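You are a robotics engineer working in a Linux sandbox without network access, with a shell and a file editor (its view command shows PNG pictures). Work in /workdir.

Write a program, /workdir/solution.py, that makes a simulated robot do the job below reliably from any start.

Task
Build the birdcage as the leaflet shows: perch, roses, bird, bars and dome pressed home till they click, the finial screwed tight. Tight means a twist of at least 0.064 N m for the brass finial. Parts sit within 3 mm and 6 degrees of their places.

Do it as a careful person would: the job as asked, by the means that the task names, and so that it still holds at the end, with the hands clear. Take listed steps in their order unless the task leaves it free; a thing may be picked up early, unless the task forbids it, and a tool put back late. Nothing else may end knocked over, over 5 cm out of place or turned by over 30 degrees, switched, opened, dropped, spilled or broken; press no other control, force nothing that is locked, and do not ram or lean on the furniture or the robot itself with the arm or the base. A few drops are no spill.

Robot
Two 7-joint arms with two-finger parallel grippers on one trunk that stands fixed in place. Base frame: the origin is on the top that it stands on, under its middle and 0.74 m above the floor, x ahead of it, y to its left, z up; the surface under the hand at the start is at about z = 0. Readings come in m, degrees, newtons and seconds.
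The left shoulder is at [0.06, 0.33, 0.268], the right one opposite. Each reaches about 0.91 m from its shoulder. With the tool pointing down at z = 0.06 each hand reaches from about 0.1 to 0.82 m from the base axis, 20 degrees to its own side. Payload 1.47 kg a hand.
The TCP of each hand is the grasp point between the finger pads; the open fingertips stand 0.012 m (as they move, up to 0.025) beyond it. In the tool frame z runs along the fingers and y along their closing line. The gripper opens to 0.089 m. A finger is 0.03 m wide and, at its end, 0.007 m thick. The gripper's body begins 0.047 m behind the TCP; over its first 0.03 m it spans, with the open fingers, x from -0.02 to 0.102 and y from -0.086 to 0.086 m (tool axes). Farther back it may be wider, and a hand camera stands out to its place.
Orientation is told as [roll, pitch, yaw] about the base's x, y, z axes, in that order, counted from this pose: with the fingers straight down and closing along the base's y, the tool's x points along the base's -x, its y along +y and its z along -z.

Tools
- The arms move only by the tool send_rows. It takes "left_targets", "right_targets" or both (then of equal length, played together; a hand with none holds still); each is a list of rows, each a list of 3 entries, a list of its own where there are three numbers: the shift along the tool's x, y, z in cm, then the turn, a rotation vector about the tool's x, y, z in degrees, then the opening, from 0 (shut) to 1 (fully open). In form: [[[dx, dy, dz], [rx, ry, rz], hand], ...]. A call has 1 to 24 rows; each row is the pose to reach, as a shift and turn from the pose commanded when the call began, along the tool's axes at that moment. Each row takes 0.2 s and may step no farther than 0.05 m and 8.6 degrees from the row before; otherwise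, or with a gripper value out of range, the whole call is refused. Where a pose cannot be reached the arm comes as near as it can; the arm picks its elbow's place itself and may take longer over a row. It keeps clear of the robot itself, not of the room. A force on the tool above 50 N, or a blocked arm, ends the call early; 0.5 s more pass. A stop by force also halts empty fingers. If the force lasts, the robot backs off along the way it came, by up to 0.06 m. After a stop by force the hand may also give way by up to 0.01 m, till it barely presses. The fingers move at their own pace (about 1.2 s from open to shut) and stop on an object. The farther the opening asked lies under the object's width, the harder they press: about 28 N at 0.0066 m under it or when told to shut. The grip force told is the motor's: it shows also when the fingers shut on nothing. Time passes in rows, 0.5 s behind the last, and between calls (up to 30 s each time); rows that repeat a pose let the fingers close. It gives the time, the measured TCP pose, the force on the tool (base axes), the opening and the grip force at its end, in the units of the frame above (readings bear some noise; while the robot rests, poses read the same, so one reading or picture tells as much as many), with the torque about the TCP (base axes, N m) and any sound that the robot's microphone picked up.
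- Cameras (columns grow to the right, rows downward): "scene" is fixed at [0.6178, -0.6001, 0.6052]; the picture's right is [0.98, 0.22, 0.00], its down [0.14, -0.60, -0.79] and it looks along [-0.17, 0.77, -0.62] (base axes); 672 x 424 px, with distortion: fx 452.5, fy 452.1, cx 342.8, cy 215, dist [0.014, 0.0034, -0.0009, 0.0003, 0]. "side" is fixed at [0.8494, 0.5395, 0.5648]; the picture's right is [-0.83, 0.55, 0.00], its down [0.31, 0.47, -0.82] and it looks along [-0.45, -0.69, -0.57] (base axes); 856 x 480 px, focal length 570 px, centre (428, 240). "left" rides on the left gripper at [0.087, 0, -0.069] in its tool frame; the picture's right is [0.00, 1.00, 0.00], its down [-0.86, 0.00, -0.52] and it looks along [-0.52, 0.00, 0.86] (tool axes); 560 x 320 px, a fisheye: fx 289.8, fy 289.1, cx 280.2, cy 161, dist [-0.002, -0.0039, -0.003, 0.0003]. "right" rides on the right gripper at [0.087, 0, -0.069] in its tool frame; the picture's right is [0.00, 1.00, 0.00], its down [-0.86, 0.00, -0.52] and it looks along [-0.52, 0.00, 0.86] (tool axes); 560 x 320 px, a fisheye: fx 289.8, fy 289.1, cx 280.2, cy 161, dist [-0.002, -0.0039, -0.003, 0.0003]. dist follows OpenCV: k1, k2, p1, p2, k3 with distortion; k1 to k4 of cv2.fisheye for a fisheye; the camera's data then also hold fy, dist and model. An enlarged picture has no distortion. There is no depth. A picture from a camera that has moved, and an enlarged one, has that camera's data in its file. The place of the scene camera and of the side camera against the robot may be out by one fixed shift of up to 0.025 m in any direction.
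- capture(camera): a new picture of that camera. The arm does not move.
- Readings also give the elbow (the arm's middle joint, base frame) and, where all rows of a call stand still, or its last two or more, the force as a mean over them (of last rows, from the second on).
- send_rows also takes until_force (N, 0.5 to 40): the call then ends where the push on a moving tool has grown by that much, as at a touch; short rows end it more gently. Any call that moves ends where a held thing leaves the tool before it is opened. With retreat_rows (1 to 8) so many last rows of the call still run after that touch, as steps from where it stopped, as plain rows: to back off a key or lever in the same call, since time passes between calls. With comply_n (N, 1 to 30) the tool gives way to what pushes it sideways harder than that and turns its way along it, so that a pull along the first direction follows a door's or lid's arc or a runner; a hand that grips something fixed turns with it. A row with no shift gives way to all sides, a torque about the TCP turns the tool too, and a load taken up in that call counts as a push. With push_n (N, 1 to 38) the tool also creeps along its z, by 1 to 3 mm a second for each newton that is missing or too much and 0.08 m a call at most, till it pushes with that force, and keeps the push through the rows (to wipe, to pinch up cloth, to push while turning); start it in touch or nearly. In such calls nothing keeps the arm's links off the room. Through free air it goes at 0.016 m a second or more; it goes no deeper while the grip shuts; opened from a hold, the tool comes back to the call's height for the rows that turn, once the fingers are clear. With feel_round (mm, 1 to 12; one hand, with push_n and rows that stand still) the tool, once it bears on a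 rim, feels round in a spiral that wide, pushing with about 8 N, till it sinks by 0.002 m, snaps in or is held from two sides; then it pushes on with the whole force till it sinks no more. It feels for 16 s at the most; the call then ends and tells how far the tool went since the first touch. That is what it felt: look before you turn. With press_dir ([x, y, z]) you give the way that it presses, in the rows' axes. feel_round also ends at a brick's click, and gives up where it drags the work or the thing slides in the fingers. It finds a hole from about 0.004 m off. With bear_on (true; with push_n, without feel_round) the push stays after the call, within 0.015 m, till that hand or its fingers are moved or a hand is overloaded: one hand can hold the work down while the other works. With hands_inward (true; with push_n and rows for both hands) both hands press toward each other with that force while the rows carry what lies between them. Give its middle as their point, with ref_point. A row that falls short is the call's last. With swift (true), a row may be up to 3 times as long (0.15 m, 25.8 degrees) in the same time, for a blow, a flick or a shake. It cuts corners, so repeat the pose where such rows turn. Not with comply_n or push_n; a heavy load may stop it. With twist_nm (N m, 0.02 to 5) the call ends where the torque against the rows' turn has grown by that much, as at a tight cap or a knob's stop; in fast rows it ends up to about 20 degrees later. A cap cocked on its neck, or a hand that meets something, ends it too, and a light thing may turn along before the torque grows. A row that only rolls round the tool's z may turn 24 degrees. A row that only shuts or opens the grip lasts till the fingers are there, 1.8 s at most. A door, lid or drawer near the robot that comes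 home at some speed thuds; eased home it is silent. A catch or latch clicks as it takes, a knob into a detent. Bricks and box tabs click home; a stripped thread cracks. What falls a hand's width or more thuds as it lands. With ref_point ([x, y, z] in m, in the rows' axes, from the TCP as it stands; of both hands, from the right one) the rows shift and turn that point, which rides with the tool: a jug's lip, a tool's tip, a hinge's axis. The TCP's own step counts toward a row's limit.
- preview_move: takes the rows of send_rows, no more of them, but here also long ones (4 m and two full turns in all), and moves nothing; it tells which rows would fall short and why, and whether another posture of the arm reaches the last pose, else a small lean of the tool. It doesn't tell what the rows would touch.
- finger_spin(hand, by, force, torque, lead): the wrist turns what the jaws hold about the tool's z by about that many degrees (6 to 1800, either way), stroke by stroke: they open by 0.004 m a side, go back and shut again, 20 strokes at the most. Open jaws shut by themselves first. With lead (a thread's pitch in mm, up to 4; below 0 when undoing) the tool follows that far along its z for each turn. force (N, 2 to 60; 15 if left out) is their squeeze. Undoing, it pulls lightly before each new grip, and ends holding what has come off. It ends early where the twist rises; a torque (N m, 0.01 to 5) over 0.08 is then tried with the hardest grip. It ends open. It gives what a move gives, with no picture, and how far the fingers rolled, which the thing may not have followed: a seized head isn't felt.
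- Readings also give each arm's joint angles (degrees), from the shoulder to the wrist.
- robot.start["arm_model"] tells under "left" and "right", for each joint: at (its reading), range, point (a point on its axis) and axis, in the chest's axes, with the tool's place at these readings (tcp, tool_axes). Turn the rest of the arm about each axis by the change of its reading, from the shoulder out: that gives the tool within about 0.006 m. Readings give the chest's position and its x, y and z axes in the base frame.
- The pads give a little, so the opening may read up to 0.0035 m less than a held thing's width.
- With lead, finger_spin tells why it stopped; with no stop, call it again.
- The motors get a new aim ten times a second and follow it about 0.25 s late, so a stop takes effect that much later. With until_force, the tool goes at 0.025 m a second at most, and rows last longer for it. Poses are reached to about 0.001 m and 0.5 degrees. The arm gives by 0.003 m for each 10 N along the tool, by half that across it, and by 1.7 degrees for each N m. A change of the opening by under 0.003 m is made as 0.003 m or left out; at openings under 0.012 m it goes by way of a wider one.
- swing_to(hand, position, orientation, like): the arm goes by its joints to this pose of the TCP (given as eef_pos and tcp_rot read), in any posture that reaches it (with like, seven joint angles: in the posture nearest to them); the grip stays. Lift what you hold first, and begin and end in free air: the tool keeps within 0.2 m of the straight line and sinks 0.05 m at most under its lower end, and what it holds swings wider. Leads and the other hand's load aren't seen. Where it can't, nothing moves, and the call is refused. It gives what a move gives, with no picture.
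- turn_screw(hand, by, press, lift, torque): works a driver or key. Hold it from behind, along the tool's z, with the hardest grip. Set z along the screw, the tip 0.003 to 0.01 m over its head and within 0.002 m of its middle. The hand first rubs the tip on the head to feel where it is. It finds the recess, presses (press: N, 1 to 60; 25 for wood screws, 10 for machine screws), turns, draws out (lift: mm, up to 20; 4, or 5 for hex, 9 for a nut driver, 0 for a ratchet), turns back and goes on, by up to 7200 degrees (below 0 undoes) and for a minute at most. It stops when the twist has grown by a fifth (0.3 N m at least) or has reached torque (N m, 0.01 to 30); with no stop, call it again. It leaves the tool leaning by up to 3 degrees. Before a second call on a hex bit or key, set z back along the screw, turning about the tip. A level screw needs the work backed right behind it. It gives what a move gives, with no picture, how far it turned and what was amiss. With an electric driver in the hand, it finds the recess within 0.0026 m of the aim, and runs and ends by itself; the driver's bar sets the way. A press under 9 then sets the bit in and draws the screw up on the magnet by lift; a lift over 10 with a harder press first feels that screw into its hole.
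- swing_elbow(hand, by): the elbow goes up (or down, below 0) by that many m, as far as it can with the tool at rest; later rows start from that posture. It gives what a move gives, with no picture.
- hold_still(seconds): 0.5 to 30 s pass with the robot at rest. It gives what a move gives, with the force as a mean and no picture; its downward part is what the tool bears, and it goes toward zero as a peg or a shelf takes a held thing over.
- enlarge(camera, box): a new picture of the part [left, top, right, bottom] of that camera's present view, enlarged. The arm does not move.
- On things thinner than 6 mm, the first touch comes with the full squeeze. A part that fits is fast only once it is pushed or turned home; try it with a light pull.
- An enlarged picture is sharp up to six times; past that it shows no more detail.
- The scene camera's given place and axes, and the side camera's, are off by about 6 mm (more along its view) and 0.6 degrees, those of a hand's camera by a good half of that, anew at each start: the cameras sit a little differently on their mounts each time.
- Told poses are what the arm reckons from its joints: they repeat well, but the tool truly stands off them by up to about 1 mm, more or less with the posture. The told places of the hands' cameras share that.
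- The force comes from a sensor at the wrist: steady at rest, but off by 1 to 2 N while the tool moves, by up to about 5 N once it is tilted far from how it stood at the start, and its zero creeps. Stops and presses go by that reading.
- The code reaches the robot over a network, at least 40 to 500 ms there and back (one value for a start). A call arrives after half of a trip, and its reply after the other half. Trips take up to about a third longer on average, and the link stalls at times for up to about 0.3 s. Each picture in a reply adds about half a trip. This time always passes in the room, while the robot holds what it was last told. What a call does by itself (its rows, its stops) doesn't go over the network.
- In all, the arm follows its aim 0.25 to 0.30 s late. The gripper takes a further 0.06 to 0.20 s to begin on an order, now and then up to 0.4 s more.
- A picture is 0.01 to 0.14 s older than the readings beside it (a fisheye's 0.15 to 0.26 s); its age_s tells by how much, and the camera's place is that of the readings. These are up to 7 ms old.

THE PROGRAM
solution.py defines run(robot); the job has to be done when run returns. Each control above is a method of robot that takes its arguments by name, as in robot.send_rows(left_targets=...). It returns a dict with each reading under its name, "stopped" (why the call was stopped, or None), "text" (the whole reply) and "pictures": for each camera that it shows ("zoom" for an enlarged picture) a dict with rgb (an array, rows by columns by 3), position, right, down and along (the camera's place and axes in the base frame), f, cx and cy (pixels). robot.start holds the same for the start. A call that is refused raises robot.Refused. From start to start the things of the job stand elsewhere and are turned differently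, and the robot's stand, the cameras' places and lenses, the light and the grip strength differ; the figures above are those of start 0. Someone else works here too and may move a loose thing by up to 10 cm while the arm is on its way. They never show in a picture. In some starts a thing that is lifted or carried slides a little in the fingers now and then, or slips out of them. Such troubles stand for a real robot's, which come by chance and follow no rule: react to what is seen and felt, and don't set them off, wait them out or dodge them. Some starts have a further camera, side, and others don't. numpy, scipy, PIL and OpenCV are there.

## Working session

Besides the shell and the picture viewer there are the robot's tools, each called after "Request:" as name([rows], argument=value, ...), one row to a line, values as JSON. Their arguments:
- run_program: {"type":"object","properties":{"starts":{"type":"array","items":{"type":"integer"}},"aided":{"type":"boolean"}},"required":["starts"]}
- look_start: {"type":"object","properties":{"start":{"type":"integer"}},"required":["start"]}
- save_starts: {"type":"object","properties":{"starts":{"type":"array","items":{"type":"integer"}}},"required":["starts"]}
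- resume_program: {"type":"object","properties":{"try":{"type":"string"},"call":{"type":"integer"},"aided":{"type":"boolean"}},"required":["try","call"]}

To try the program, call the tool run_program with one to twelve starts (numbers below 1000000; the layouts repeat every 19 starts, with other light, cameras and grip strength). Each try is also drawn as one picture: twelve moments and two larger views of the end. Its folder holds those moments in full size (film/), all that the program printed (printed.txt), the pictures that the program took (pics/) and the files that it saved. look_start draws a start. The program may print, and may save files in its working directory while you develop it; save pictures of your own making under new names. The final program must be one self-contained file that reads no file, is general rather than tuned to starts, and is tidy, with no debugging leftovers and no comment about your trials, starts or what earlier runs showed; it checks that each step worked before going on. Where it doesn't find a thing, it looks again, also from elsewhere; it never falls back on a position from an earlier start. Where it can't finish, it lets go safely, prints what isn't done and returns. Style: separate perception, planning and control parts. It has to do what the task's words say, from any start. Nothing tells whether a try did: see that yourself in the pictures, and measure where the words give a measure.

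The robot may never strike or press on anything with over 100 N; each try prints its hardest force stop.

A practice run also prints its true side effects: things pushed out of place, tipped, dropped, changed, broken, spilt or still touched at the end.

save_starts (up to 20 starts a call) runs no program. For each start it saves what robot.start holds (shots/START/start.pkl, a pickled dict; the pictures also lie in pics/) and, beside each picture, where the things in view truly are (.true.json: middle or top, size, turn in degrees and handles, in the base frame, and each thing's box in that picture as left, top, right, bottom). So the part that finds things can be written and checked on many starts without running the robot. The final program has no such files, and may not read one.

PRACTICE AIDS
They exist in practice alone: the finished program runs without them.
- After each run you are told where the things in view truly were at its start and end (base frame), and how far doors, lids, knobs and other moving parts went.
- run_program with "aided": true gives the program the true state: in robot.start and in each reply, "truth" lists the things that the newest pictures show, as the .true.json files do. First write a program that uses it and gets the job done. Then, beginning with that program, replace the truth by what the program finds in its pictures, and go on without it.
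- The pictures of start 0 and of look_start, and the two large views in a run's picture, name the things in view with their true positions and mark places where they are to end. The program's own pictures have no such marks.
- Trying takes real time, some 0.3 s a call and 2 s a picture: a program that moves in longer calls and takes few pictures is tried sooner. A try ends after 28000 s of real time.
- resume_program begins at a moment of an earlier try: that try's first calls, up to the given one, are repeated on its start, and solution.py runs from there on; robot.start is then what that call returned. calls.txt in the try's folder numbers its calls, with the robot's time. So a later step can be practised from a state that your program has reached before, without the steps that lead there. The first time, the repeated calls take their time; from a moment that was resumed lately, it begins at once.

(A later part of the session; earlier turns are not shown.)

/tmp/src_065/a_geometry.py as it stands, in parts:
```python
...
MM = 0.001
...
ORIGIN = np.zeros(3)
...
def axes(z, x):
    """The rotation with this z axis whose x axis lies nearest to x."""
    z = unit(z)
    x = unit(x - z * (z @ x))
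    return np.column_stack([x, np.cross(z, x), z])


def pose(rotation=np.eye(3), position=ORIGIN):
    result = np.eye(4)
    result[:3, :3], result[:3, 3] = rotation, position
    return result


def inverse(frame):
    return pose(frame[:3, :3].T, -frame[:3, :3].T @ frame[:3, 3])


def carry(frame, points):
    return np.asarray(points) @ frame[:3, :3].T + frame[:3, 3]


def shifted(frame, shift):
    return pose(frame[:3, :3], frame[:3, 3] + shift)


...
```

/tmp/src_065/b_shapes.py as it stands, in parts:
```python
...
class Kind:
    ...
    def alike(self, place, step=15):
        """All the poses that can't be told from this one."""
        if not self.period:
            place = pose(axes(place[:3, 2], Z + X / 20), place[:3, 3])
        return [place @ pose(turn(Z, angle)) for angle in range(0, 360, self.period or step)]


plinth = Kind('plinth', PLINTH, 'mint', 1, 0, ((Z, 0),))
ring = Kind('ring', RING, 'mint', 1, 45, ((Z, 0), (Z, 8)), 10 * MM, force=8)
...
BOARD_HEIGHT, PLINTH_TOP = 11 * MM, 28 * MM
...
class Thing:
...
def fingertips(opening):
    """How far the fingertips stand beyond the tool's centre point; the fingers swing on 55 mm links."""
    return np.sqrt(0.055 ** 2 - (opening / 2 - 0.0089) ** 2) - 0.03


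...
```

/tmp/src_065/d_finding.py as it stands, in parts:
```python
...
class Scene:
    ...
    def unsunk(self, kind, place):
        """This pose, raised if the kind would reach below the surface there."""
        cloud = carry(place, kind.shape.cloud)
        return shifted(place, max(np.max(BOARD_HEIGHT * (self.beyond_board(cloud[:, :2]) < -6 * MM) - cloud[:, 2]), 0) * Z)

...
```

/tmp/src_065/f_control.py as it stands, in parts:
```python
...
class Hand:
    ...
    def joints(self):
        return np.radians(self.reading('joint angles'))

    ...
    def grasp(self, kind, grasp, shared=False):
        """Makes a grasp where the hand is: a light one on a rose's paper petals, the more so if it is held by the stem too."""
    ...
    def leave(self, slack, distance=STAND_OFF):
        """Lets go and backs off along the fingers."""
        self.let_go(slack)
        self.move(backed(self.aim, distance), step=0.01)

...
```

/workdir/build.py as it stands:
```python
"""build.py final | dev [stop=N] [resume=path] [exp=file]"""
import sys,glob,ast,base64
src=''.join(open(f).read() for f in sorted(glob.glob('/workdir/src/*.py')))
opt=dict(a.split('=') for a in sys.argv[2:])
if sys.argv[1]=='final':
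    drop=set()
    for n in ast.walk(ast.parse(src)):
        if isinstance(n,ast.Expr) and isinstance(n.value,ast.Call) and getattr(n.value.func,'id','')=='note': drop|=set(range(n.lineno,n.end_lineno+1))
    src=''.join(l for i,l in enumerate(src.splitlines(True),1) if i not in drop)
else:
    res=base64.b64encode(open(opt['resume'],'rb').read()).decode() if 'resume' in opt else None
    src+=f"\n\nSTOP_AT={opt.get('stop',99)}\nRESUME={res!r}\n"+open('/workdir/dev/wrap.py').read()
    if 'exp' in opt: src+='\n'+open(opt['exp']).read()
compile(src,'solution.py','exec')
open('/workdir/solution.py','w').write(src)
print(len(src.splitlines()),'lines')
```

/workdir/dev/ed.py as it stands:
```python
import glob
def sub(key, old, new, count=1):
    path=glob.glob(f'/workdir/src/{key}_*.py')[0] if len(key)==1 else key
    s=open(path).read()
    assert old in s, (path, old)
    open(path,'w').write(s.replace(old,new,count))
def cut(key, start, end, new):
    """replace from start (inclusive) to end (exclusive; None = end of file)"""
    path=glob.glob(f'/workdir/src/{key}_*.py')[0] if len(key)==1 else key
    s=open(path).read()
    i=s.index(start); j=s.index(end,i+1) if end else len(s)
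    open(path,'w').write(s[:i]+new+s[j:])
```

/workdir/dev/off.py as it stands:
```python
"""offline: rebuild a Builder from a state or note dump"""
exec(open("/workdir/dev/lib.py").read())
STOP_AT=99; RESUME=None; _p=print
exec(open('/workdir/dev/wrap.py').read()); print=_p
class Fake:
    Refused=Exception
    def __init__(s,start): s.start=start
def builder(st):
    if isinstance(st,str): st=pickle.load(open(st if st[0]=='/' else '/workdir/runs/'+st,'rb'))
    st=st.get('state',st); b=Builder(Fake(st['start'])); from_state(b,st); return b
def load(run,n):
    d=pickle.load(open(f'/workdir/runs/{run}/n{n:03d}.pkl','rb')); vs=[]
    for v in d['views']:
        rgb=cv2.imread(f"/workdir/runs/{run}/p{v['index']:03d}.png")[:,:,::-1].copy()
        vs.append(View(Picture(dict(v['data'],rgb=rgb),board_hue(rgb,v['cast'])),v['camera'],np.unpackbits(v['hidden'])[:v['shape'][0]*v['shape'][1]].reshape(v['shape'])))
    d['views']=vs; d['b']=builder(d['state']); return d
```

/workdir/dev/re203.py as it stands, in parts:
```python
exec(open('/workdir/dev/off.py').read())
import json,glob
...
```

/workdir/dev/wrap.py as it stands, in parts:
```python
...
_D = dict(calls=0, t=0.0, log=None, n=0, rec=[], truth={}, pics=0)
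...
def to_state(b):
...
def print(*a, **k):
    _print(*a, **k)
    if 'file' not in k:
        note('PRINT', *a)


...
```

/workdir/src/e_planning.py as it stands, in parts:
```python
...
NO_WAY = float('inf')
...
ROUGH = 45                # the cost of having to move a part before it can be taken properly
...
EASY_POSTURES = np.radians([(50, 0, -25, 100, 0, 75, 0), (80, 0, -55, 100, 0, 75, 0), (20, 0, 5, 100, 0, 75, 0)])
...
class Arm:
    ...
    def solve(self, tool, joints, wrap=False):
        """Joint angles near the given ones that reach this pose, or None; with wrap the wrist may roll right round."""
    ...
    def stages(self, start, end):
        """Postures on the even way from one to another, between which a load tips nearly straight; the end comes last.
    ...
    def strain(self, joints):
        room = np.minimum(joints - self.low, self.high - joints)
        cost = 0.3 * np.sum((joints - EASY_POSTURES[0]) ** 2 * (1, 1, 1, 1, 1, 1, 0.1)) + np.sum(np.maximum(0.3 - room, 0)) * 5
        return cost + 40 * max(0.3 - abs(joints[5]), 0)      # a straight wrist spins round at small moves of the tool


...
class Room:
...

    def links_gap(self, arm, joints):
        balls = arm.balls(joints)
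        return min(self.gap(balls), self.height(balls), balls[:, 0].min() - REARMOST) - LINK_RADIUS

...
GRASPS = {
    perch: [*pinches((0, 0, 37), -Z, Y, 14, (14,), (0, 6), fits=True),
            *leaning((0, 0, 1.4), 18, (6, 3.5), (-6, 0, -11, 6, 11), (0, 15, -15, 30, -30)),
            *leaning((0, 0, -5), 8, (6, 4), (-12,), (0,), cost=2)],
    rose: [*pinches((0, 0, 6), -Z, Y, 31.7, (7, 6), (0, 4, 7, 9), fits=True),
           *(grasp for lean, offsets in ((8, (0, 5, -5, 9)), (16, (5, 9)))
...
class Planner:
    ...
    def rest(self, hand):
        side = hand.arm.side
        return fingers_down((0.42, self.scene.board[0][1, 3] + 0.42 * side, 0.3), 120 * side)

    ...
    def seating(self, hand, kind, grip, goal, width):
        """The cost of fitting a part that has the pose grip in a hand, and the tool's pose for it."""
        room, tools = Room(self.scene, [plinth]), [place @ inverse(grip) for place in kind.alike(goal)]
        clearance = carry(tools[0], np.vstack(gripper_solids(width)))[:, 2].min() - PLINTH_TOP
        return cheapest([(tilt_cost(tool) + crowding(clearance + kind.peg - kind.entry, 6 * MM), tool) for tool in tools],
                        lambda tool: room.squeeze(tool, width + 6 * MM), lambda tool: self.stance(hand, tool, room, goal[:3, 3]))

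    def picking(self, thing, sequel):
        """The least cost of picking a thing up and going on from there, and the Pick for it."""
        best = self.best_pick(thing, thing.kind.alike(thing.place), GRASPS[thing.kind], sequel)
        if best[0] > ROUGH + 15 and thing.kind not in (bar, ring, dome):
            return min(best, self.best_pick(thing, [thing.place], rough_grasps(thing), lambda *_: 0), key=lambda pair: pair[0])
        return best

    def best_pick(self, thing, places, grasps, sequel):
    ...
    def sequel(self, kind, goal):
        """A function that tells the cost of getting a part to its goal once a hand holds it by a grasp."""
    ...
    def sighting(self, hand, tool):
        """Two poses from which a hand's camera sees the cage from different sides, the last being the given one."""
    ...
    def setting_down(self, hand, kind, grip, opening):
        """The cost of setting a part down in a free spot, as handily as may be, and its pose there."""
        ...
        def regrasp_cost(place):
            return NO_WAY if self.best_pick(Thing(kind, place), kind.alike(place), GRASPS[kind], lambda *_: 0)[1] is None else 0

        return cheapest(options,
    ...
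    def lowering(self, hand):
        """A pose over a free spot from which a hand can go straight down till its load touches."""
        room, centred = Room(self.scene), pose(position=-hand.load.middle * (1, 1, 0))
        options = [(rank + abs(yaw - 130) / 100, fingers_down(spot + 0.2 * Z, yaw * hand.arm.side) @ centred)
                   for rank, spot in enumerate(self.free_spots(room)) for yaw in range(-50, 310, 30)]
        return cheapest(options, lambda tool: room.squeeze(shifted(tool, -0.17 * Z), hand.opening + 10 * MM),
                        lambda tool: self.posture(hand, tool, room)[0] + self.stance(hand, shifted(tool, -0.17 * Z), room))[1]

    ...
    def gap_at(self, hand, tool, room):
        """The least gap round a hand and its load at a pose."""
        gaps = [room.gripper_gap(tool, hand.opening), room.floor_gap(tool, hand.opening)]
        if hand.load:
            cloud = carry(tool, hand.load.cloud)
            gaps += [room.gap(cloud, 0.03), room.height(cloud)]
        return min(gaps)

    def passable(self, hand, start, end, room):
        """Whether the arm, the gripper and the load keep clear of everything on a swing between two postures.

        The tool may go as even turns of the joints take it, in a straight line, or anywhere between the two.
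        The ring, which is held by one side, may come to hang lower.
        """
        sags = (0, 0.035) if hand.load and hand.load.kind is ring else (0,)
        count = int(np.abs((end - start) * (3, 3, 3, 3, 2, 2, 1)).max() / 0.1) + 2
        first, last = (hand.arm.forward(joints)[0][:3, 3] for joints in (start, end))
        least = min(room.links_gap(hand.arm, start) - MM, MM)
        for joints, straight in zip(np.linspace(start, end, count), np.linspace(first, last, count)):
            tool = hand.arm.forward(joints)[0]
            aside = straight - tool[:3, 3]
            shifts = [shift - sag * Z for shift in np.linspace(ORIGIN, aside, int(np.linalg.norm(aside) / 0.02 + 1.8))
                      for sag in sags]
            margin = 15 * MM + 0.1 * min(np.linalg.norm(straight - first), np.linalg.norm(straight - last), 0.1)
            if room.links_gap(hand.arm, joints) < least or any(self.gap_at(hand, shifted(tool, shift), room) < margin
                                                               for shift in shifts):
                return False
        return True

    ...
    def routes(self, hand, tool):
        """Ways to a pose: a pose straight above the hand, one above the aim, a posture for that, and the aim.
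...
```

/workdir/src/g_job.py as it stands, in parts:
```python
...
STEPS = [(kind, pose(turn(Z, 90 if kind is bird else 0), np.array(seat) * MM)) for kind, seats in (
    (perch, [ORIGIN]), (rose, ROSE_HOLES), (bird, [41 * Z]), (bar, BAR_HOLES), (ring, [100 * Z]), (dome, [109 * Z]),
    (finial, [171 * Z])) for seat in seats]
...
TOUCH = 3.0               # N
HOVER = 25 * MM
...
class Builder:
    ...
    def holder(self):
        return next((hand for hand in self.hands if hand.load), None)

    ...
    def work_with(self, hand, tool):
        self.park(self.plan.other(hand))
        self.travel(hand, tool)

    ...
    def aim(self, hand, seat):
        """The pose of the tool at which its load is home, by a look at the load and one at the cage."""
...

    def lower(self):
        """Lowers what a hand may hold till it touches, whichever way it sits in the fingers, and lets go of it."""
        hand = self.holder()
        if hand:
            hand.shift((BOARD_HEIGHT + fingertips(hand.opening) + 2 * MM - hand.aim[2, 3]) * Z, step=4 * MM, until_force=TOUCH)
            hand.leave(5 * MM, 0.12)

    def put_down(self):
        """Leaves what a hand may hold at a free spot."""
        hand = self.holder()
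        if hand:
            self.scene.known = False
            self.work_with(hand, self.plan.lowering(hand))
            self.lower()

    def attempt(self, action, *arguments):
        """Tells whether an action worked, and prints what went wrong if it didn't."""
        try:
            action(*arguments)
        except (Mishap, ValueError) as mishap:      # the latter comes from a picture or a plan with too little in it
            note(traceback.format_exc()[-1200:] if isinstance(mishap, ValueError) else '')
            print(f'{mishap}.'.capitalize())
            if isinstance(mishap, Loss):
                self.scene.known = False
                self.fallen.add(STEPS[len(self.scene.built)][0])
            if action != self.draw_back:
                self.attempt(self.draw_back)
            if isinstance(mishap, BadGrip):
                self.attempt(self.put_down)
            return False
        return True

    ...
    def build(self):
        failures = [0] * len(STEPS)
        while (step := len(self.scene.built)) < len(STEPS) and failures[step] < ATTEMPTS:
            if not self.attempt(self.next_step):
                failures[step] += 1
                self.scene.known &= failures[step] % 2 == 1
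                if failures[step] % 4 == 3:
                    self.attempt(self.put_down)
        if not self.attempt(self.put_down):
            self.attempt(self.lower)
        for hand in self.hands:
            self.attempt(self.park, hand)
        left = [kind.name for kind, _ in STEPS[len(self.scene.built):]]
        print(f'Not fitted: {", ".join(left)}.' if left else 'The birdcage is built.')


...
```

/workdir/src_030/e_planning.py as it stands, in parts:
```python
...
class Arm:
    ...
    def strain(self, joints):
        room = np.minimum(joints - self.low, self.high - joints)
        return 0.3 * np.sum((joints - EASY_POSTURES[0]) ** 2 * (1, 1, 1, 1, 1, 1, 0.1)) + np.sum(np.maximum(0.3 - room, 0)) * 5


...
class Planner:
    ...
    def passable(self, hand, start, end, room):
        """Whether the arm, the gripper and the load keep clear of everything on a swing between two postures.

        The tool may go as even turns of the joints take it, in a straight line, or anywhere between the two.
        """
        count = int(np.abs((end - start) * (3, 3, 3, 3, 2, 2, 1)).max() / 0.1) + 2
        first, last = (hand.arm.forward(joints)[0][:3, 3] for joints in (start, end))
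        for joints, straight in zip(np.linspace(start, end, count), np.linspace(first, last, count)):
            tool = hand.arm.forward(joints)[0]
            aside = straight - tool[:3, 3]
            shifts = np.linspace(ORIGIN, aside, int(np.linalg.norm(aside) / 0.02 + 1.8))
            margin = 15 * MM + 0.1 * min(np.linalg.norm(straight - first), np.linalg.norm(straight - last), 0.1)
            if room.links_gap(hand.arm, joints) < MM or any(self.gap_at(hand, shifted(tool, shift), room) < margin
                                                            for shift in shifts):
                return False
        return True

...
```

View /workdir/runs/065_start203/pics/000_side.png

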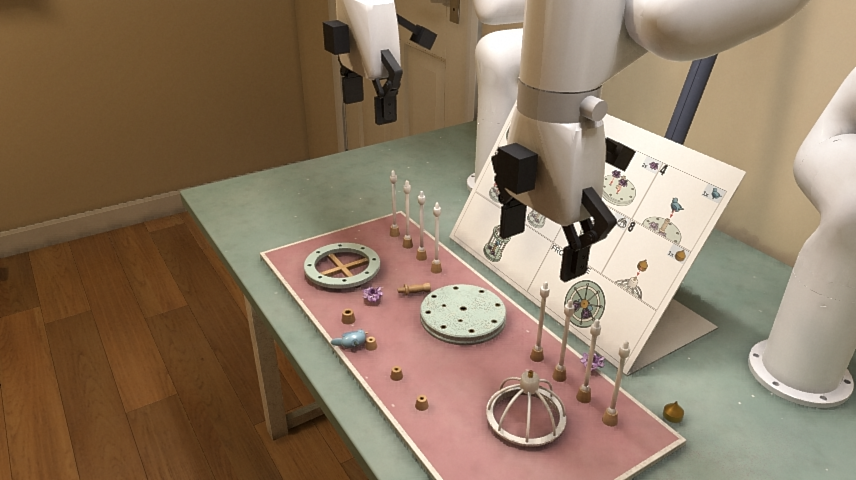

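```bash
cd /workdir; for r in 036_start135 042_start147 042_start155 050_start166 053_start166; do echo "== $r: $(grep -c 'no way' runs/$r/printed.txt) $(tail -2 runs/$r/printed.txt | tr '\n' ' ' | cut -c1-120)"; grep -B7 -m1 "PRINT.*no way" runs/$r/log.txt | cut -c1-190; done; python3 - <<'E'
import glob,pickle,numpy as np
v=[]
for f in glob.glob('/workdir/runs/0[4-6]*/state_*.pkl'):
    try: r=pickle.load(open(f,'rb'))['readings']
    except Exception as e: continue
    for h in ('left','right'): v.append((r[h+'_joint angles'][0],f.split('/',3)[3],h))
v.sort(); print(len(v),v[:6])
E
```

```text
== 036_start135: 1 The birdcage is built. built 15 time 2166 cpu 166 MB 399 
 921 1463.0   130 route left [0.42 0.42 0.3 ] [0.4632 0.0136 0.1516] [0.4632 0.0136 0.1516] [  56.   13.  -19.  114.    5.   53. -116.]
 924 1466.2   130 inspect bar True 0.8325 [0.4652 0.014  0.0287] [-0.941  -0.2254  0.2524] [066]
 924 1466.2   131 pick left 15 False [0.4846 0.0184 0.0454] [-0.2482 -0.0473 -0.9675] 0.018
 924 1466.2   131 route left [0.4632 0.0136 0.1516] [0.42 0.42 0.3 ] [0.42 0.42 0.3 ] [ 37. -29. -41. 125. -19.  79. -56.]
 926 1471.2   131 route left [0.42 0.42 0.3 ] [0.4958 0.0205 0.0889] [0.4958 0.0205 0.0889] [ 49.  31. -20.  99.  22.  65.  32.]
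 929 1475.2   131 inspect bar True 0.8325 [0.4632 0.0133 0.0288] [-0.9417 -0.2192  0.2553] [067]
 933 1482.2   131 grasp 0 0.006 27.1 [-0.1  0.1 -0.2]
 935 1486.1   131 PRINT The left hand has no way to its aim.
== 042_start147: 1 The birdcage is built. built 15 time 1644 cpu 116 MB 406 
1011 1630.1   115 grasp 0 0.024 27.5 [ 0.7 -0.3  0.4]
1013 1632.2   115 tighten [0.09, 0.08, 0.1] [-0.6  1.   8.2] [0.3799 0.0002 0.2299]
1014 1633.0   115 tighten [0.07, 0.1, 0.12] [-0.6  0.8  8.3] [0.38   0.0003 0.2299]
1015 1633.8   115 tighten [0.02, -0.05, 0.12] [-0.9  0.9  8. ] [0.3803 0.0002 0.2299]
1016 1634.6   115 tighten [0.03, 0.02, 0.12] [-0.7  1.1  8.6] [0.3804 0.0001 0.2298]
1017 1635.4   115 tighten [-0.03, -0.07, 0.14] [-0.5  0.4  6.3] [ 0.3804 -0.      0.2296]
1018 1636.3   116 tighten [-0.02, 0.02, 0.13] [-0.3  0.6  6.5] [ 0.3804 -0.      0.2294]
1021 1640.7   116 PRINT The left hand has no way to its aim.
== 042_start155: 1 The birdcage is built. built 15 time 2326 cpu 325 MB 412 
 304  635.5   203 refused swing_to was refused: it found no way there; nothing moved
 304  635.5   203 route left [0.4942 0.2919 0.0858] [0.42 0.42 0.39] [0.42 0.42 0.3 ] [ 39. -27. -39. 109. -17.  93. -57.]
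 305  635.5   203 refused swing_to was refused: it found no way there; nothing moved
 305  635.5   203 route left [0.4942 0.2919 0.0858] [0.42  0.42  0.345] [0.42 0.42 0.3 ] [ 38. -29. -39. 118. -18.  86. -56.]
 306  635.5   203 refused swing_to was refused: it found no way there; nothing moved
 306  635.5   204 route left [0.4942 0.2919 0.0858] [0.42 0.42 0.3 ] [0.42 0.42 0.3 ] [ 37. -29. -41. 125. -19.  79. -56.]
 307  635.5   204 refused swing_to was refused: it found no way there; nothing moved
 307  635.5   204 PRINT The left hand has no way to its aim.
== 050_start166: 1 The birdcage is built. built 15 time 1664 cpu 121 MB 454 
1026 1652.4   121 tighten [0.0, -0.07, 0.06] [-0.4 -0.1  6.2] [ 0.3796 -0.0013  0.2285]
1027 1653.2   121 tighten [-0.01, -0.15, 0.07] [-0.5  0.   6.6] [ 0.3798 -0.0014  0.2284]
1028 1654.1   121 tighten [0.03, -0.07, 0.09] [-0.6  0.   6.4] [ 0.3797 -0.0013  0.2284]
1029 1654.9   121 tighten [0.0, -0.02, 0.09] [-0.4  0.4  6.4] [ 0.3798 -0.0014  0.2284]
1030 1655.8   121 tighten [-0.07, -0.14, 0.11] [-0.5  0.2  6.1] [ 0.3799 -0.0014  0.2283]
1031 1656.6   121 tighten [-0.02, -0.09, 0.14] [-0.1  0.2  6.3] [ 0.3801 -0.0013  0.2283]
1034 1661.0   121 
1034 1661.0   121 PRINT The left hand has no way to its aim.
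== 053_start166: 2 The left hand has no way to its aim. built 15 time 1673 cpu 4 MB 123 
1028 1652.7     2 tighten [-0.03, -0.11, 0.1] [-0.4  0.1  6.4] [ 0.3801 -0.0007  0.2282]
1029 1653.5     2 tighten [0.0, -0.02, 0.09] [-0.2  0.2  6.7] [ 0.38   -0.0006  0.2282]
1030 1654.4     2 tighten [0.0, -0.03, 0.13] [-0.1 -0.2  6.7] [ 0.38   -0.0007  0.2282]
1031 1655.2     2 tighten [-0.04, -0.12, 0.19] [-0.1  0.   6.3] [ 0.3804 -0.0005  0.2282]
1032 1656.2     2 joints [ 21.2  -2.3  24.4 119.4   0.9  62.2 112.2] -0.008414 0.02906
1034 1659.5     2 end [ 21.   -4.3  24.1 113.9   1.7  69.5 111.5] 0.02632 -0.008692
1034 1659.5     2 
1034 1659.5     2 PRINT The left hand has no way to its aim.
1994 [(-81.5, '050_start168/state_0000.pkl', 'left'), (-73.7, '042_start147/state_0000.pkl', 'right'), (-58.5, '067_start203/state_0316.pkl', 'left'), (18.0, '042_start155/state_0308.pkl', 'left'), (19.7, '042_start155/state_1092.pkl', 'left'), (21.0, '053_start166/state_1034.pkl', 'left')]
```

```bash
cd /workdir; for r in 050_start168 042_start147; do grep -m2 route runs/$r/log.txt | cut -c1-170; done; cp /tmp/src_065/*.py src/; PYTHONPATH=dev python3 - <<'E'
from ed import *
sub('e',"""        return 0.3 * np.sum((joints - EASY_POSTURES[0]) ** 2 * (1, 1, 1, 1, 1, 1, 0.1)) + np.sum(np.maximum(0.3 - room, 0)) * 5
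""","""        cost = 0.3 * np.sum((joints - EASY_POSTURES[0]) ** 2 * (1, 1, 1, 1, 1, 1, 0.1)) + np.sum(np.maximum(0.3 - room, 0)) * 5
        return cost + 250 * max(0.25 - joints[5], 0)      # with its wrist straight, the arm twists round at small moves
""")
sub('e',"""    def links_gap(self, arm, joints):
        balls = arm.balls(joints)
""","""    def links_gap(self, arm, joints, with_shoulder=True):
        balls = arm.balls(joints)[0 if with_shoulder else 1:]
""")
sub('e',"""        The tool may go as even turns of the joints take it, in a straight line, or anywhere between the two.
        \"\"\"
""","""        The tool may go as even turns of the joints take it, in a straight line, or anywhere between the two.
        \"\"\"
        sags = (0, 0.035) if hand.load and hand.load.kind is ring else (0,)      # held by one side, the ring may droop
        with_shoulder = start[0] > 0      # a shoulder that is turned forward has one way back, close by the leaflet
""")
sub('e',"""            shifts = np.linspace(ORIGIN, aside, int(np.linalg.norm(aside) / 0.02 + 1.8))
""","""            shifts = [shift - sag * Z for shift in np.linspace(ORIGIN, aside, int(np.linalg.norm(aside) / 0.02 + 1.8))
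                      for sag in sags]
""")
sub('e',"""            if room.links_gap(hand.arm, joints) < least or any(self.gap_at(hand, shifted(tool, shift), room) < margin
                                                               for shift in shifts):
""","""            if (room.links_gap(hand.arm, joints, with_shoulder) < least
                    or any(self.gap_at(hand, shifted(tool, shift), room) < margin for shift in shifts)):
""")
sub('e',"""            return NO_WAY if self.best_pick(Thing(kind, place), kind.alike(place), GRASPS[kind], lambda *_: 0)[1] is None else 0
""","""            return NO_WAY if self.best_pick(Thing(kind, place), kind.alike(place), GRASPS[kind], lambda *_: 0)[0] > ROUGH else 0
""")
sub('g','''    def put_down(self):
        """Lowers what a hand may hold over a free spot, whichever way it sits in the fingers, and lets go of it there."""
        hand = self.holder()
        if hand:
            self.scene.known = False
            self.work_with(hand, self.plan.lowering(hand))
            hand.shift((BOARD_HEIGHT + fingertips(hand.opening) + 2 * MM - hand.aim[2, 3]) * Z, step=4 * MM, until_force=TOUCH)
            hand.leave(5 * MM, 0.12)
''','''    def lower(self):
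        """Lowers what a hand may hold till it touches, whichever way it sits in the fingers, and lets go of it."""
        hand = self.holder()
        if hand:
            hand.shift((BOARD_HEIGHT + fingertips(hand.opening) + 2 * MM - hand.aim[2, 3]) * Z, step=4 * MM, until_force=TOUCH)
            hand.leave(5 * MM, 0.12)

    def put_down(self):
        """Leaves what a hand may hold at a free spot."""
        hand = self.holder()
        if hand:
            self.scene.known = False
            self.work_with(hand, self.plan.lowering(hand))
            self.lower()
''')
sub('g','''        self.attempt(self.put_down)
        for hand in self.hands:
''','''        if not self.attempt(self.put_down):
            self.attempt(self.lower)
        for hand in self.hands:
''')
E
cat > /tmp/t2.py <<'E'
exec(open('/workdir/dev/off.py').read())
import time,glob
b=builder('067_start203/state_0316.pkl'); p=b.plan; L,R=b.hands
for a,be,j in itertools.islice(p.routes(L,p.rest(L)),2): print(a[:3,3],be[:3,3],np.degrees(j).round(),len(L.arm.stages(L.arm.solve(a,L.joints),j)))
# the same rose, had it still lain there; and where a rose taken roughly would now be set down
L.load=None
for up in ((-.53,0,.85),):
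    place=pose(axes(-np.array(up),Y),(0.519,0.28,0.028)); th=Thing(rose,b.scene.unsunk(rose,place)); b.scene.loose.append(th)
    c,pk=p.picking(th,p.sequel(rose,b.scene.plinth.place@STEPS[2][1])); print('pick',c,pk.hand.name,pk.grasp.rough,pk.tool[:3,2])
    b.scene.loose.remove(th); t=time.time()
    c,pl=p.setting_down(pk.hand,rose,inverse(pk.grasp.tool),pk.grasp.width); print('down',c,pl[:3,3],pl[:3,2],time.time()-t)
    th=Thing(rose,pl); b.scene.loose.append(th); c,pk=p.picking(th,p.sequel(rose,b.scene.plinth.place@STEPS[2][1])); print('then',c,pk.hand.name,pk.grasp.rough,pk.tool[:3,2])
# ring routes in stored states
n=0
for f in sorted(glob.glob('/workdir/runs/050_start1*/n*_gauge.jpg')):
    d=pickle.load(open(f.replace('_gauge.jpg','.pkl'),'rb'))
    if d['text'][1]!='ring': continue
    b=builder(d); p=b.plan; h=b.holder(); t=time.time()
    _,tool=p.seating(h,ring,h.load.place,b.scene.plinth.place@STEPS[12][1],h.opening)
    posts=p.sighting(h,shifted(tool,(ring.peg+HOVER)*Z)); out=[]
    for post in posts:
        r=next(p.routes(h,post),None); out.append(r and (round(r[0][2,3]-h.aim[2,3],3),round(r[1][2,3]-post[2,3],3)))
        h.aim=post; b.link.readings[h.name+'_joint angles']=np.degrees(h.arm.solve(post,r[2])).tolist()
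    print(f.split('/')[3],h.name,[tuple(map(float,o)) for o in out],round(time.time()-t,1))
E
python3 /tmp/t2.py
```

```text
   0    0.0     1 route right [ 0.3907 -0.0294  0.3184] [ 0.42 -0.42  0.3 ] [ 0.42 -0.42  0.3 ] [ 37. -29. -41. 125. -19.  79. -56.]
   1    2.8     1 route left [0.4614 0.4446 0.3602] [0.43   0.1093 0.2668] [0.43   0.1093 0.2668] [ 52. -20. -31. 134.  24.  53. -81.]
   0    0.0     1 route right [ 0.5499 -0.3297  0.2654] [ 0.42 -0.42  0.3 ] [ 0.42 -0.42  0.3 ] [ 37. -29. -41. 125. -19.  79. -56.]
   1    0.0     1 route right [ 0.5499 -0.3297  0.4904] [ 0.42  -0.42   0.525] [ 0.42 -0.42  0.3 ] [ 42. -12. -44.  75. -10. 114. -65.]
[0.4817 0.3308 0.0904] [0.42 0.42 0.3 ] [ 37. -29. -41. 125. -19.  79. -56.] 2
[0.4817 0.3308 0.3154] [0.42  0.42  0.525] [ 42. -12. -44.  75. -10. 114. -65.] 3
pick 18.1022278376338 right False [ 0.5291  0.     -0.8486]
down 28.621568180377412 [0.4605 0.0991 0.0247] [-0.2646  0.4582 -0.8486] 6.0016868114471436
then 14.71250108295536 left False [-0.2646  0.4582 -0.8486]
050_start157 right [(0.09, 0.09), (0.045, 0.045)] 0.6
050_start158 right [(0.09, 0.09), (0.045, 0.045)] 0.5
050_start159 right [(0.09, 0.09), (0.045, 0.045)] 0.6
050_start160 right [(0.09, 0.09), (0.045, 0.045)] 0.6
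050_start161 right [(0.09, 0.09), (0.045, 0.045)] 0.6
050_start162 right [(0.045, 0.135), (0.045, 0.045)] 0.6
050_start163 right [(0.09, 0.09), (0.045, 0.045)] 0.6
050_start164 right [(0.09, 0.09), (0.045, 0.045)] 0.7
050_start165 right [(0.135, 0.045), (0.045, 0.045)] 0.7
050_start166 right [(0.045, 0.135), (0.045, 0.045)] 0.6
050_start167 right [(0.045, 0.135), (0.045, 0.045)] 0.7
050_start168 right [(0.0, 0.18), (0.045, 0.045)] 1.0
```

```bash
cd /workdir; python3 - <<'E'
exec(open('/workdir/dev/off.py').read())
st=pickle.load(open('runs/067_start203/state_0316.pkl','rb')); b=builder(st); L=b.hands[0]
g=GRASPS[rose][-6]; L.load,L.held_by=Thing(rose,inverse(g.tool)),g; print(carry(L.pose,L.load.middle))
_D['start']=st['start']; _D['calls']=316
pickle.dump(to_state(b),open('/tmp/st203c.pkl','wb'))
E
python3 build.py dev stop=3 resume=/tmp/st203c.pkl
```

```text
[0.497  0.3288 0.0658]
2551 lines
```

Request:
resume_program(try="065_start203", call=316)

```text
start 203: the program ran to its end; ended at 940 s after 89 calls; force stops 0; side effects: none; picture: runs/068_start203/film.png
truly, at the start (base frame, m): green cage ring middle [0.475, -0.205, 0.024], turned 90.0 degrees; turned perch middle [0.409, -0.091, 0.019], turned 162.0 degrees; china bluebird middle [0.547, -0.03, 0.021], turned -13.0 degrees; mauve paper rose middle [0.472, -0.107, 0.022], turned -126.0 degrees; mauve paper rose middle [0.299, 0.181, 0.022], turned -161.0 degrees; cage bar middle [0.345, -0.125, 0.076], turned 90.0 degrees; cage bar middle [0.345, -0.17, 0.076], turned 90.0 degrees; cage bar middle [0.345, -0.215, 0.076], turned 90.0 degrees; cage bar middle [0.345, -0.26, 0.076], turned 90.0 degrees; cage bar middle [0.345, 0.125, 0.076], turned 90.0 degrees;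 cage bar middle [0.345, 0.17, 0.076], turned 90.0 degrees; cage bar middle [0.345, 0.215, 0.076], turned 90.0 degrees; cage bar middle [0.345, 0.26, 0.076], turned 90.0 degrees; wire dome middle [0.43, 0.203, 0.05], turned -62.0 degrees; brass finial middle [0.266, 0.291, 0.014], turned -179.0 degrees; green cage plinth middle [0.38, 0.0, 0.02], turned 90.0 degrees
truly, at the end (base frame, m): green cage ring middle [0.475, -0.205, 0.024], turned 90.0 degrees; turned perch middle [0.38, 0.0, 0.043], turned -127.0 degrees; china bluebird middle [0.547, -0.03, 0.021], turned -12.0 degrees; mauve paper rose middle [0.4, 0.022, 0.03], turned -137.0 degrees; mauve paper rose middle [0.4, -0.021, 0.03], turned 126.0 degrees; cage bar middle [0.345, -0.125, 0.076], turned 90.0 degrees; cage bar middle [0.345, -0.17, 0.076], turned 90.0 degrees; cage bar middle [0.345, -0.215, 0.076], turned 90.0 degrees; cage bar middle [0.345, -0.26, 0.076], turned 90.0 degrees; cage bar middle [0.345, 0.125, 0.076], turned 90.0 degrees; cage bar middle [0.345, 0.17, 0.076], turned 90.0 degrees; cage bar middle [0.345, 0.215, 0.076], turned 90.0 degrees; cage bar middle [0.345, 0.26, 0.076], turned 90.0 degrees; wire dome middle [0.43, 0.203, 0.05], turned -62.0 degrees; brass finial middle [0.266, 0.291, 0.014], turned -179.0 degrees; green cage plinth middle [0.38, 0.0, 0.02], turned 90.0 degrees
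Swing_to was refused: it found no way there; nothing moved.
built 3 time 940 cpu 45 MB 214
```

```bash
cd /workdir; grep -v -E "press" runs/068_start203/log.txt | cut -c1-200 | head -60
```

```text
   0    0.0     1 limits (-1, -1) (-1, -1) (-1, -1) 4.12.0
 316    0.0     1 step 2
 317  770.4    21 route left [0.4817 0.3308 0.1354] [0.46   0.0271 0.35  ] [0.46   0.0271 0.17  ] [ 42.  -4. -32. 134.  95.  81.  24.]
 319  778.6    21 refused 0 [ -69.   -0.   57.  136. -142.  -17.  126.]
 319  778.6    22 route left [0.4817 0.3308 0.3154] [0.46   0.0271 0.395 ] [0.46   0.0271 0.17  ] [ 43.  -9. -31. 131.  93.  78.  30.]
 321  784.5    22 swung 0 False 3
 322  784.5    22 refused 1 [-51. -18.  35. 119. -81. -22. 108.]
 322  784.5    22 
 322  784.5    22 PRINT Swing_to was refused: it found no way there; nothing moved.
 322  784.5    22 step 2
 323  799.9    36 route left [0.6228 0.2859 0.4994] [0.46   0.0271 0.215 ] [0.46   0.0271 0.17  ] [ 38.  17. -30. 135. 102.  93.   6.]
 324  799.9    36 refused 0 [-51. -18.  35. 119. -81. -22. 108.]
 324  799.9    37 route left [0.6228 0.2859 0.5444] [0.46   0.0271 0.395 ] [0.46   0.0271 0.17  ] [ 43.  -9. -31. 131.  93.  78.  30.]
 326  803.1    37 refused 0 [ -64.  -18.   45.  101. -113.  -26.  144.]
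 326  803.1    37 route left [0.6228 0.2859 0.4994] [0.46   0.0271 0.395 ] [0.46   0.0271 0.17  ] [ 43.  -9. -31. 131.  93.  78.  30.]
 328  805.2    37 refused 0 [-44. -17.  30. 119. -82. -19. 108.]
 328  805.2    38 route left [0.6228 0.2859 0.5444] [0.46   0.0271 0.35  ] [0.46   0.0271 0.17  ] [ 42.  -4. -32. 134.  95.  81.  24.]
 330  807.4    38 refused 0 [ -62.  -17.   45.  101. -114.  -26.  146.]
 330  807.4    39 route left [0.6228 0.2859 0.5444] [0.46   0.0271 0.305 ] [0.46   0.0271 0.17  ] [ 41.   2. -32. 135.  97.  85.  18.]
 331  807.4    39 refused 0 [ -62.  -17.   45.  101. -114.  -26.  146.]
 331  807.4    39 route left [0.6228 0.2859 0.4994] [0.46   0.0271 0.35  ] [0.46   0.0271 0.17  ] [ 42.  -4. -32. 134.  95.  81.  24.]
 333  810.7    39 refused 0 [-34. -16.  22. 119. -84. -16. 108.]
 333  810.7    40 route left [0.6228 0.2859 0.5444] [0.46   0.0271 0.26  ] [0.46   0.0271 0.17  ] [ 40.  10. -32. 135. 100.  89.  12.]
 335  813.2    40 refused 0 [ -59.  -16.   43.  100. -118.  -25.  148.]
 335  813.2    40 route left [0.6228 0.2859 0.4994] [0.46   0.0271 0.305 ] [0.46   0.0271 0.17  ] [ 41.   2. -32. 135.  97.  85.  18.]
 337  815.8    40 refused 0 [-30. -16.  19. 120. -82. -16. 105.]
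 337  815.8    41 route left [0.6228 0.2859 0.4994] [0.42 0.42 0.3 ] [0.42 0.42 0.3 ] [ 37. -29. -41. 125. -19.  79. -56.]
 338  815.8    41 refused 0 [-30. -16.  19. 120. -82. -16. 105.]
 338  815.8    41 route left [0.6228 0.2859 0.5444] [0.42  0.42  0.525] [0.42 0.42 0.3 ] [ 42. -12. -44.  75. -10. 114. -65.]
 340  818.7    41 refused 0 [ -58.  -16.   42.  100. -119.  -25.  149.]
 340  818.7    41 route left [0.6228 0.2859 0.4994] [0.42  0.42  0.525] [0.42 0.42 0.3 ] [ 42. -12. -44.  75. -10. 114. -65.]
 342  821.3    41 refused 0 [-31. -16.  20. 120. -82. -16. 105.]
 342  821.3    42 route left [0.6228 0.2859 0.5444] [0.42 0.42 0.48] [0.42 0.42 0.3 ] [ 42. -20. -41.  88. -13. 106. -61.]
 344  826.0    42 swung 0 False 1
 345  828.5    42 swung 1 True 2
 346  830.9    42 route left [0.42 0.42 0.3 ] [0.46   0.0271 0.17  ] [0.46   0.0271 0.17  ] [ 35.  25. -28. 133. 104.  96.   1.]
 347  833.5    42 swung 0 False 4
 348  835.9    42 swung 1 True 3
 348  835.9    42 route right [ 0.4196 -0.42    0.2999] [ 0.46   -0.0686  0.17  ] [ 0.46   -0.0686  0.17  ] [ 33.  26. -32. 134.  99. 101.   0.]
 349  839.5    42 swung 0 True 1
 351  840.9    43 handover 0.6618 [-1.69 -0.13  0.06  0.    0.    0.  ] [001]
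 355  849.6    43 grasp 0.027 0.0313 12 [-1.8 -2.4 -1.4]
 357  853.3    43 route left [0.46   0.0921 0.17  ] [0.42 0.42 0.3 ] [0.42 0.42 0.3 ] [ 37. -29. -41. 125. -19.  79. -56.]
 358  856.8    43 swung 0 True 1
 359  859.0    43 route right [ 0.4592 -0.0236  0.2165] [0.47   0.0682 0.1153] [0.47   0.0682 0.1153] [  53.   20.  -14.  117.   44.   35. -134.]
 361  863.1    43 swung 0 False 0
 362  866.0    43 swung 1 True 3
 362  866.0    43 route left [0.42 0.42 0.3 ] [0.4718 0.1578 0.1661] [0.4718 0.1578 0.1661] [ 54.  -3. -44. 135.  43.  49.  70.]
 363  869.8    43 swung 0 True 4
 363  869.8    43 route right [0.47   0.0682 0.1153] [0.47   0.0682 0.1153] [0.47   0.0682 0.1153] [  53.   20.  -14.  117.   44.   35. -134.]
 365  871.4    44 route right [0.47   0.0682 0.1153] [0.47   0.0682 0.1153] [0.47   0.0682 0.1153] [ 53.  20. -14. 117.  44.  35. -34.]
 366  875.1    44 swung 0 True 2
 368  876.5    44 route right [0.47   0.0682 0.1153] [0.47   0.0682 0.1153] [0.47   0.0682 0.1153] [ 53.  20. -14. 117.  44.  35.  66.]
 369  880.2    44 swung 0 True 1
 371  881.8    44 gauge rose 0.97937065 [ 2.18  0.19 -0.75  1.64  3.1  -0.01] [ 0.0018  0.0001  0.0142  0.      0.     -0.    ] [002]
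 371  881.8    44 route left [0.4718 0.1578 0.1661] [0.42 0.42 0.3 ] [0.42 0.42 0.3 ] [ 37. -29. -41. 125. -19.  79. -56.]
 372  886.3    44 swung 0 True 1
 372  886.3    44 route right [0.47   0.0682 0.1153] [0.3991 0.022  0.1148] [0.3991 0.022  0.1148] [ 59.  14. -15. 120.   8.  50.  70.]
 373  888.1    44 swung 0 True 2
 375  889.5    44 route right [0.3991 0.022  0.1148] [0.3984 0.0205 0.1298] [0.3984 0.0205 0.0848] [ 60.  12. -14. 119.   1.  52. -14.]
```

```bash
cd /workdir; python3 build.py final; cp solution.py /tmp/final_069.py; rm -rf /tmp/src_069; cp -r src /tmp/src_069; awk '{ if (length($0)>130) print FILENAME": "FNR": "length($0) }' solution.py; grep -n -E "note\(|open\(|pickle|truth" solution.py; diff /tmp/final_065.py solution.py
```

```text
2366 lines
1176c1176,1177
<         return 0.3 * np.sum((joints - EASY_POSTURES[0]) ** 2 * (1, 1, 1, 1, 1, 1, 0.1)) + np.sum(np.maximum(0.3 - room, 0)) * 5
---
>         cost = 0.3 * np.sum((joints - EASY_POSTURES[0]) ** 2 * (1, 1, 1, 1, 1, 1, 0.1)) + np.sum(np.maximum(0.3 - room, 0)) * 5
>         return cost + 250 * max(0.25 - joints[5], 0)      # with its wrist straight, the arm twists round at small moves
1229,1230c1230,1231
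<     def links_gap(self, arm, joints):
<         balls = arm.balls(joints)
---
>     def links_gap(self, arm, joints, with_shoulder=True):
>         balls = arm.balls(joints)[0 if with_shoulder else 1:]
1537c1538
<             return NO_WAY if self.best_pick(Thing(kind, place), kind.alike(place), GRASPS[kind], lambda *_: 0)[1] is None else 0
---
>             return NO_WAY if self.best_pick(Thing(kind, place), kind.alike(place), GRASPS[kind], lambda *_: 0)[0] > ROUGH else 0
1592a1594,1595
>         sags = (0, 0.035) if hand.load and hand.load.kind is ring else (0,)      # held by one side, the ring may droop
>         with_shoulder = start[0] > 0      # a shoulder that is turned forward has one way back, close by the leaflet
1599c1602,1603
<             shifts = np.linspace(ORIGIN, aside, int(np.linalg.norm(aside) / 0.02 + 1.8))
---
>             shifts = [shift - sag * Z for shift in np.linspace(ORIGIN, aside, int(np.linalg.norm(aside) / 0.02 + 1.8))
>                       for sag in sags]
1601,1602c1605,1606
<             if room.links_gap(hand.arm, joints) < least or any(self.gap_at(hand, shifted(tool, shift), room) < margin
<                                                                for shift in shifts):
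---
>             if (room.links_gap(hand.arm, joints, with_shoulder) < least
>                     or any(self.gap_at(hand, shifted(tool, shift), room) < margin for shift in shifts)):
2308a2313,2319
>     def lower(self):
>         """Lowers what a hand may hold till it touches, whichever way it sits in the fingers, and lets go of it."""
>         hand = self.holder()
>         if hand:
>             hand.shift((BOARD_HEIGHT + fingertips(hand.opening) + 2 * MM - hand.aim[2, 3]) * Z, step=4 * MM, until_force=TOUCH)
>             hand.leave(5 * MM, 0.12)
> 
2310c2321
<         """Lowers what a hand may hold over a free spot, whichever way it sits in the fingers, and lets go of it there."""
---
>         """Leaves what a hand may hold at a free spot."""
2315,2316c2326
<             hand.shift((BOARD_HEIGHT + fingertips(hand.opening) + 2 * MM - hand.aim[2, 3]) * Z, step=4 * MM, until_force=TOUCH)
<             hand.leave(5 * MM, 0.12)
---
>             self.lower()
2347c2357,2358
<         self.attempt(self.put_down)
---
>         if not self.attempt(self.put_down):
>             self.attempt(self.lower)
```

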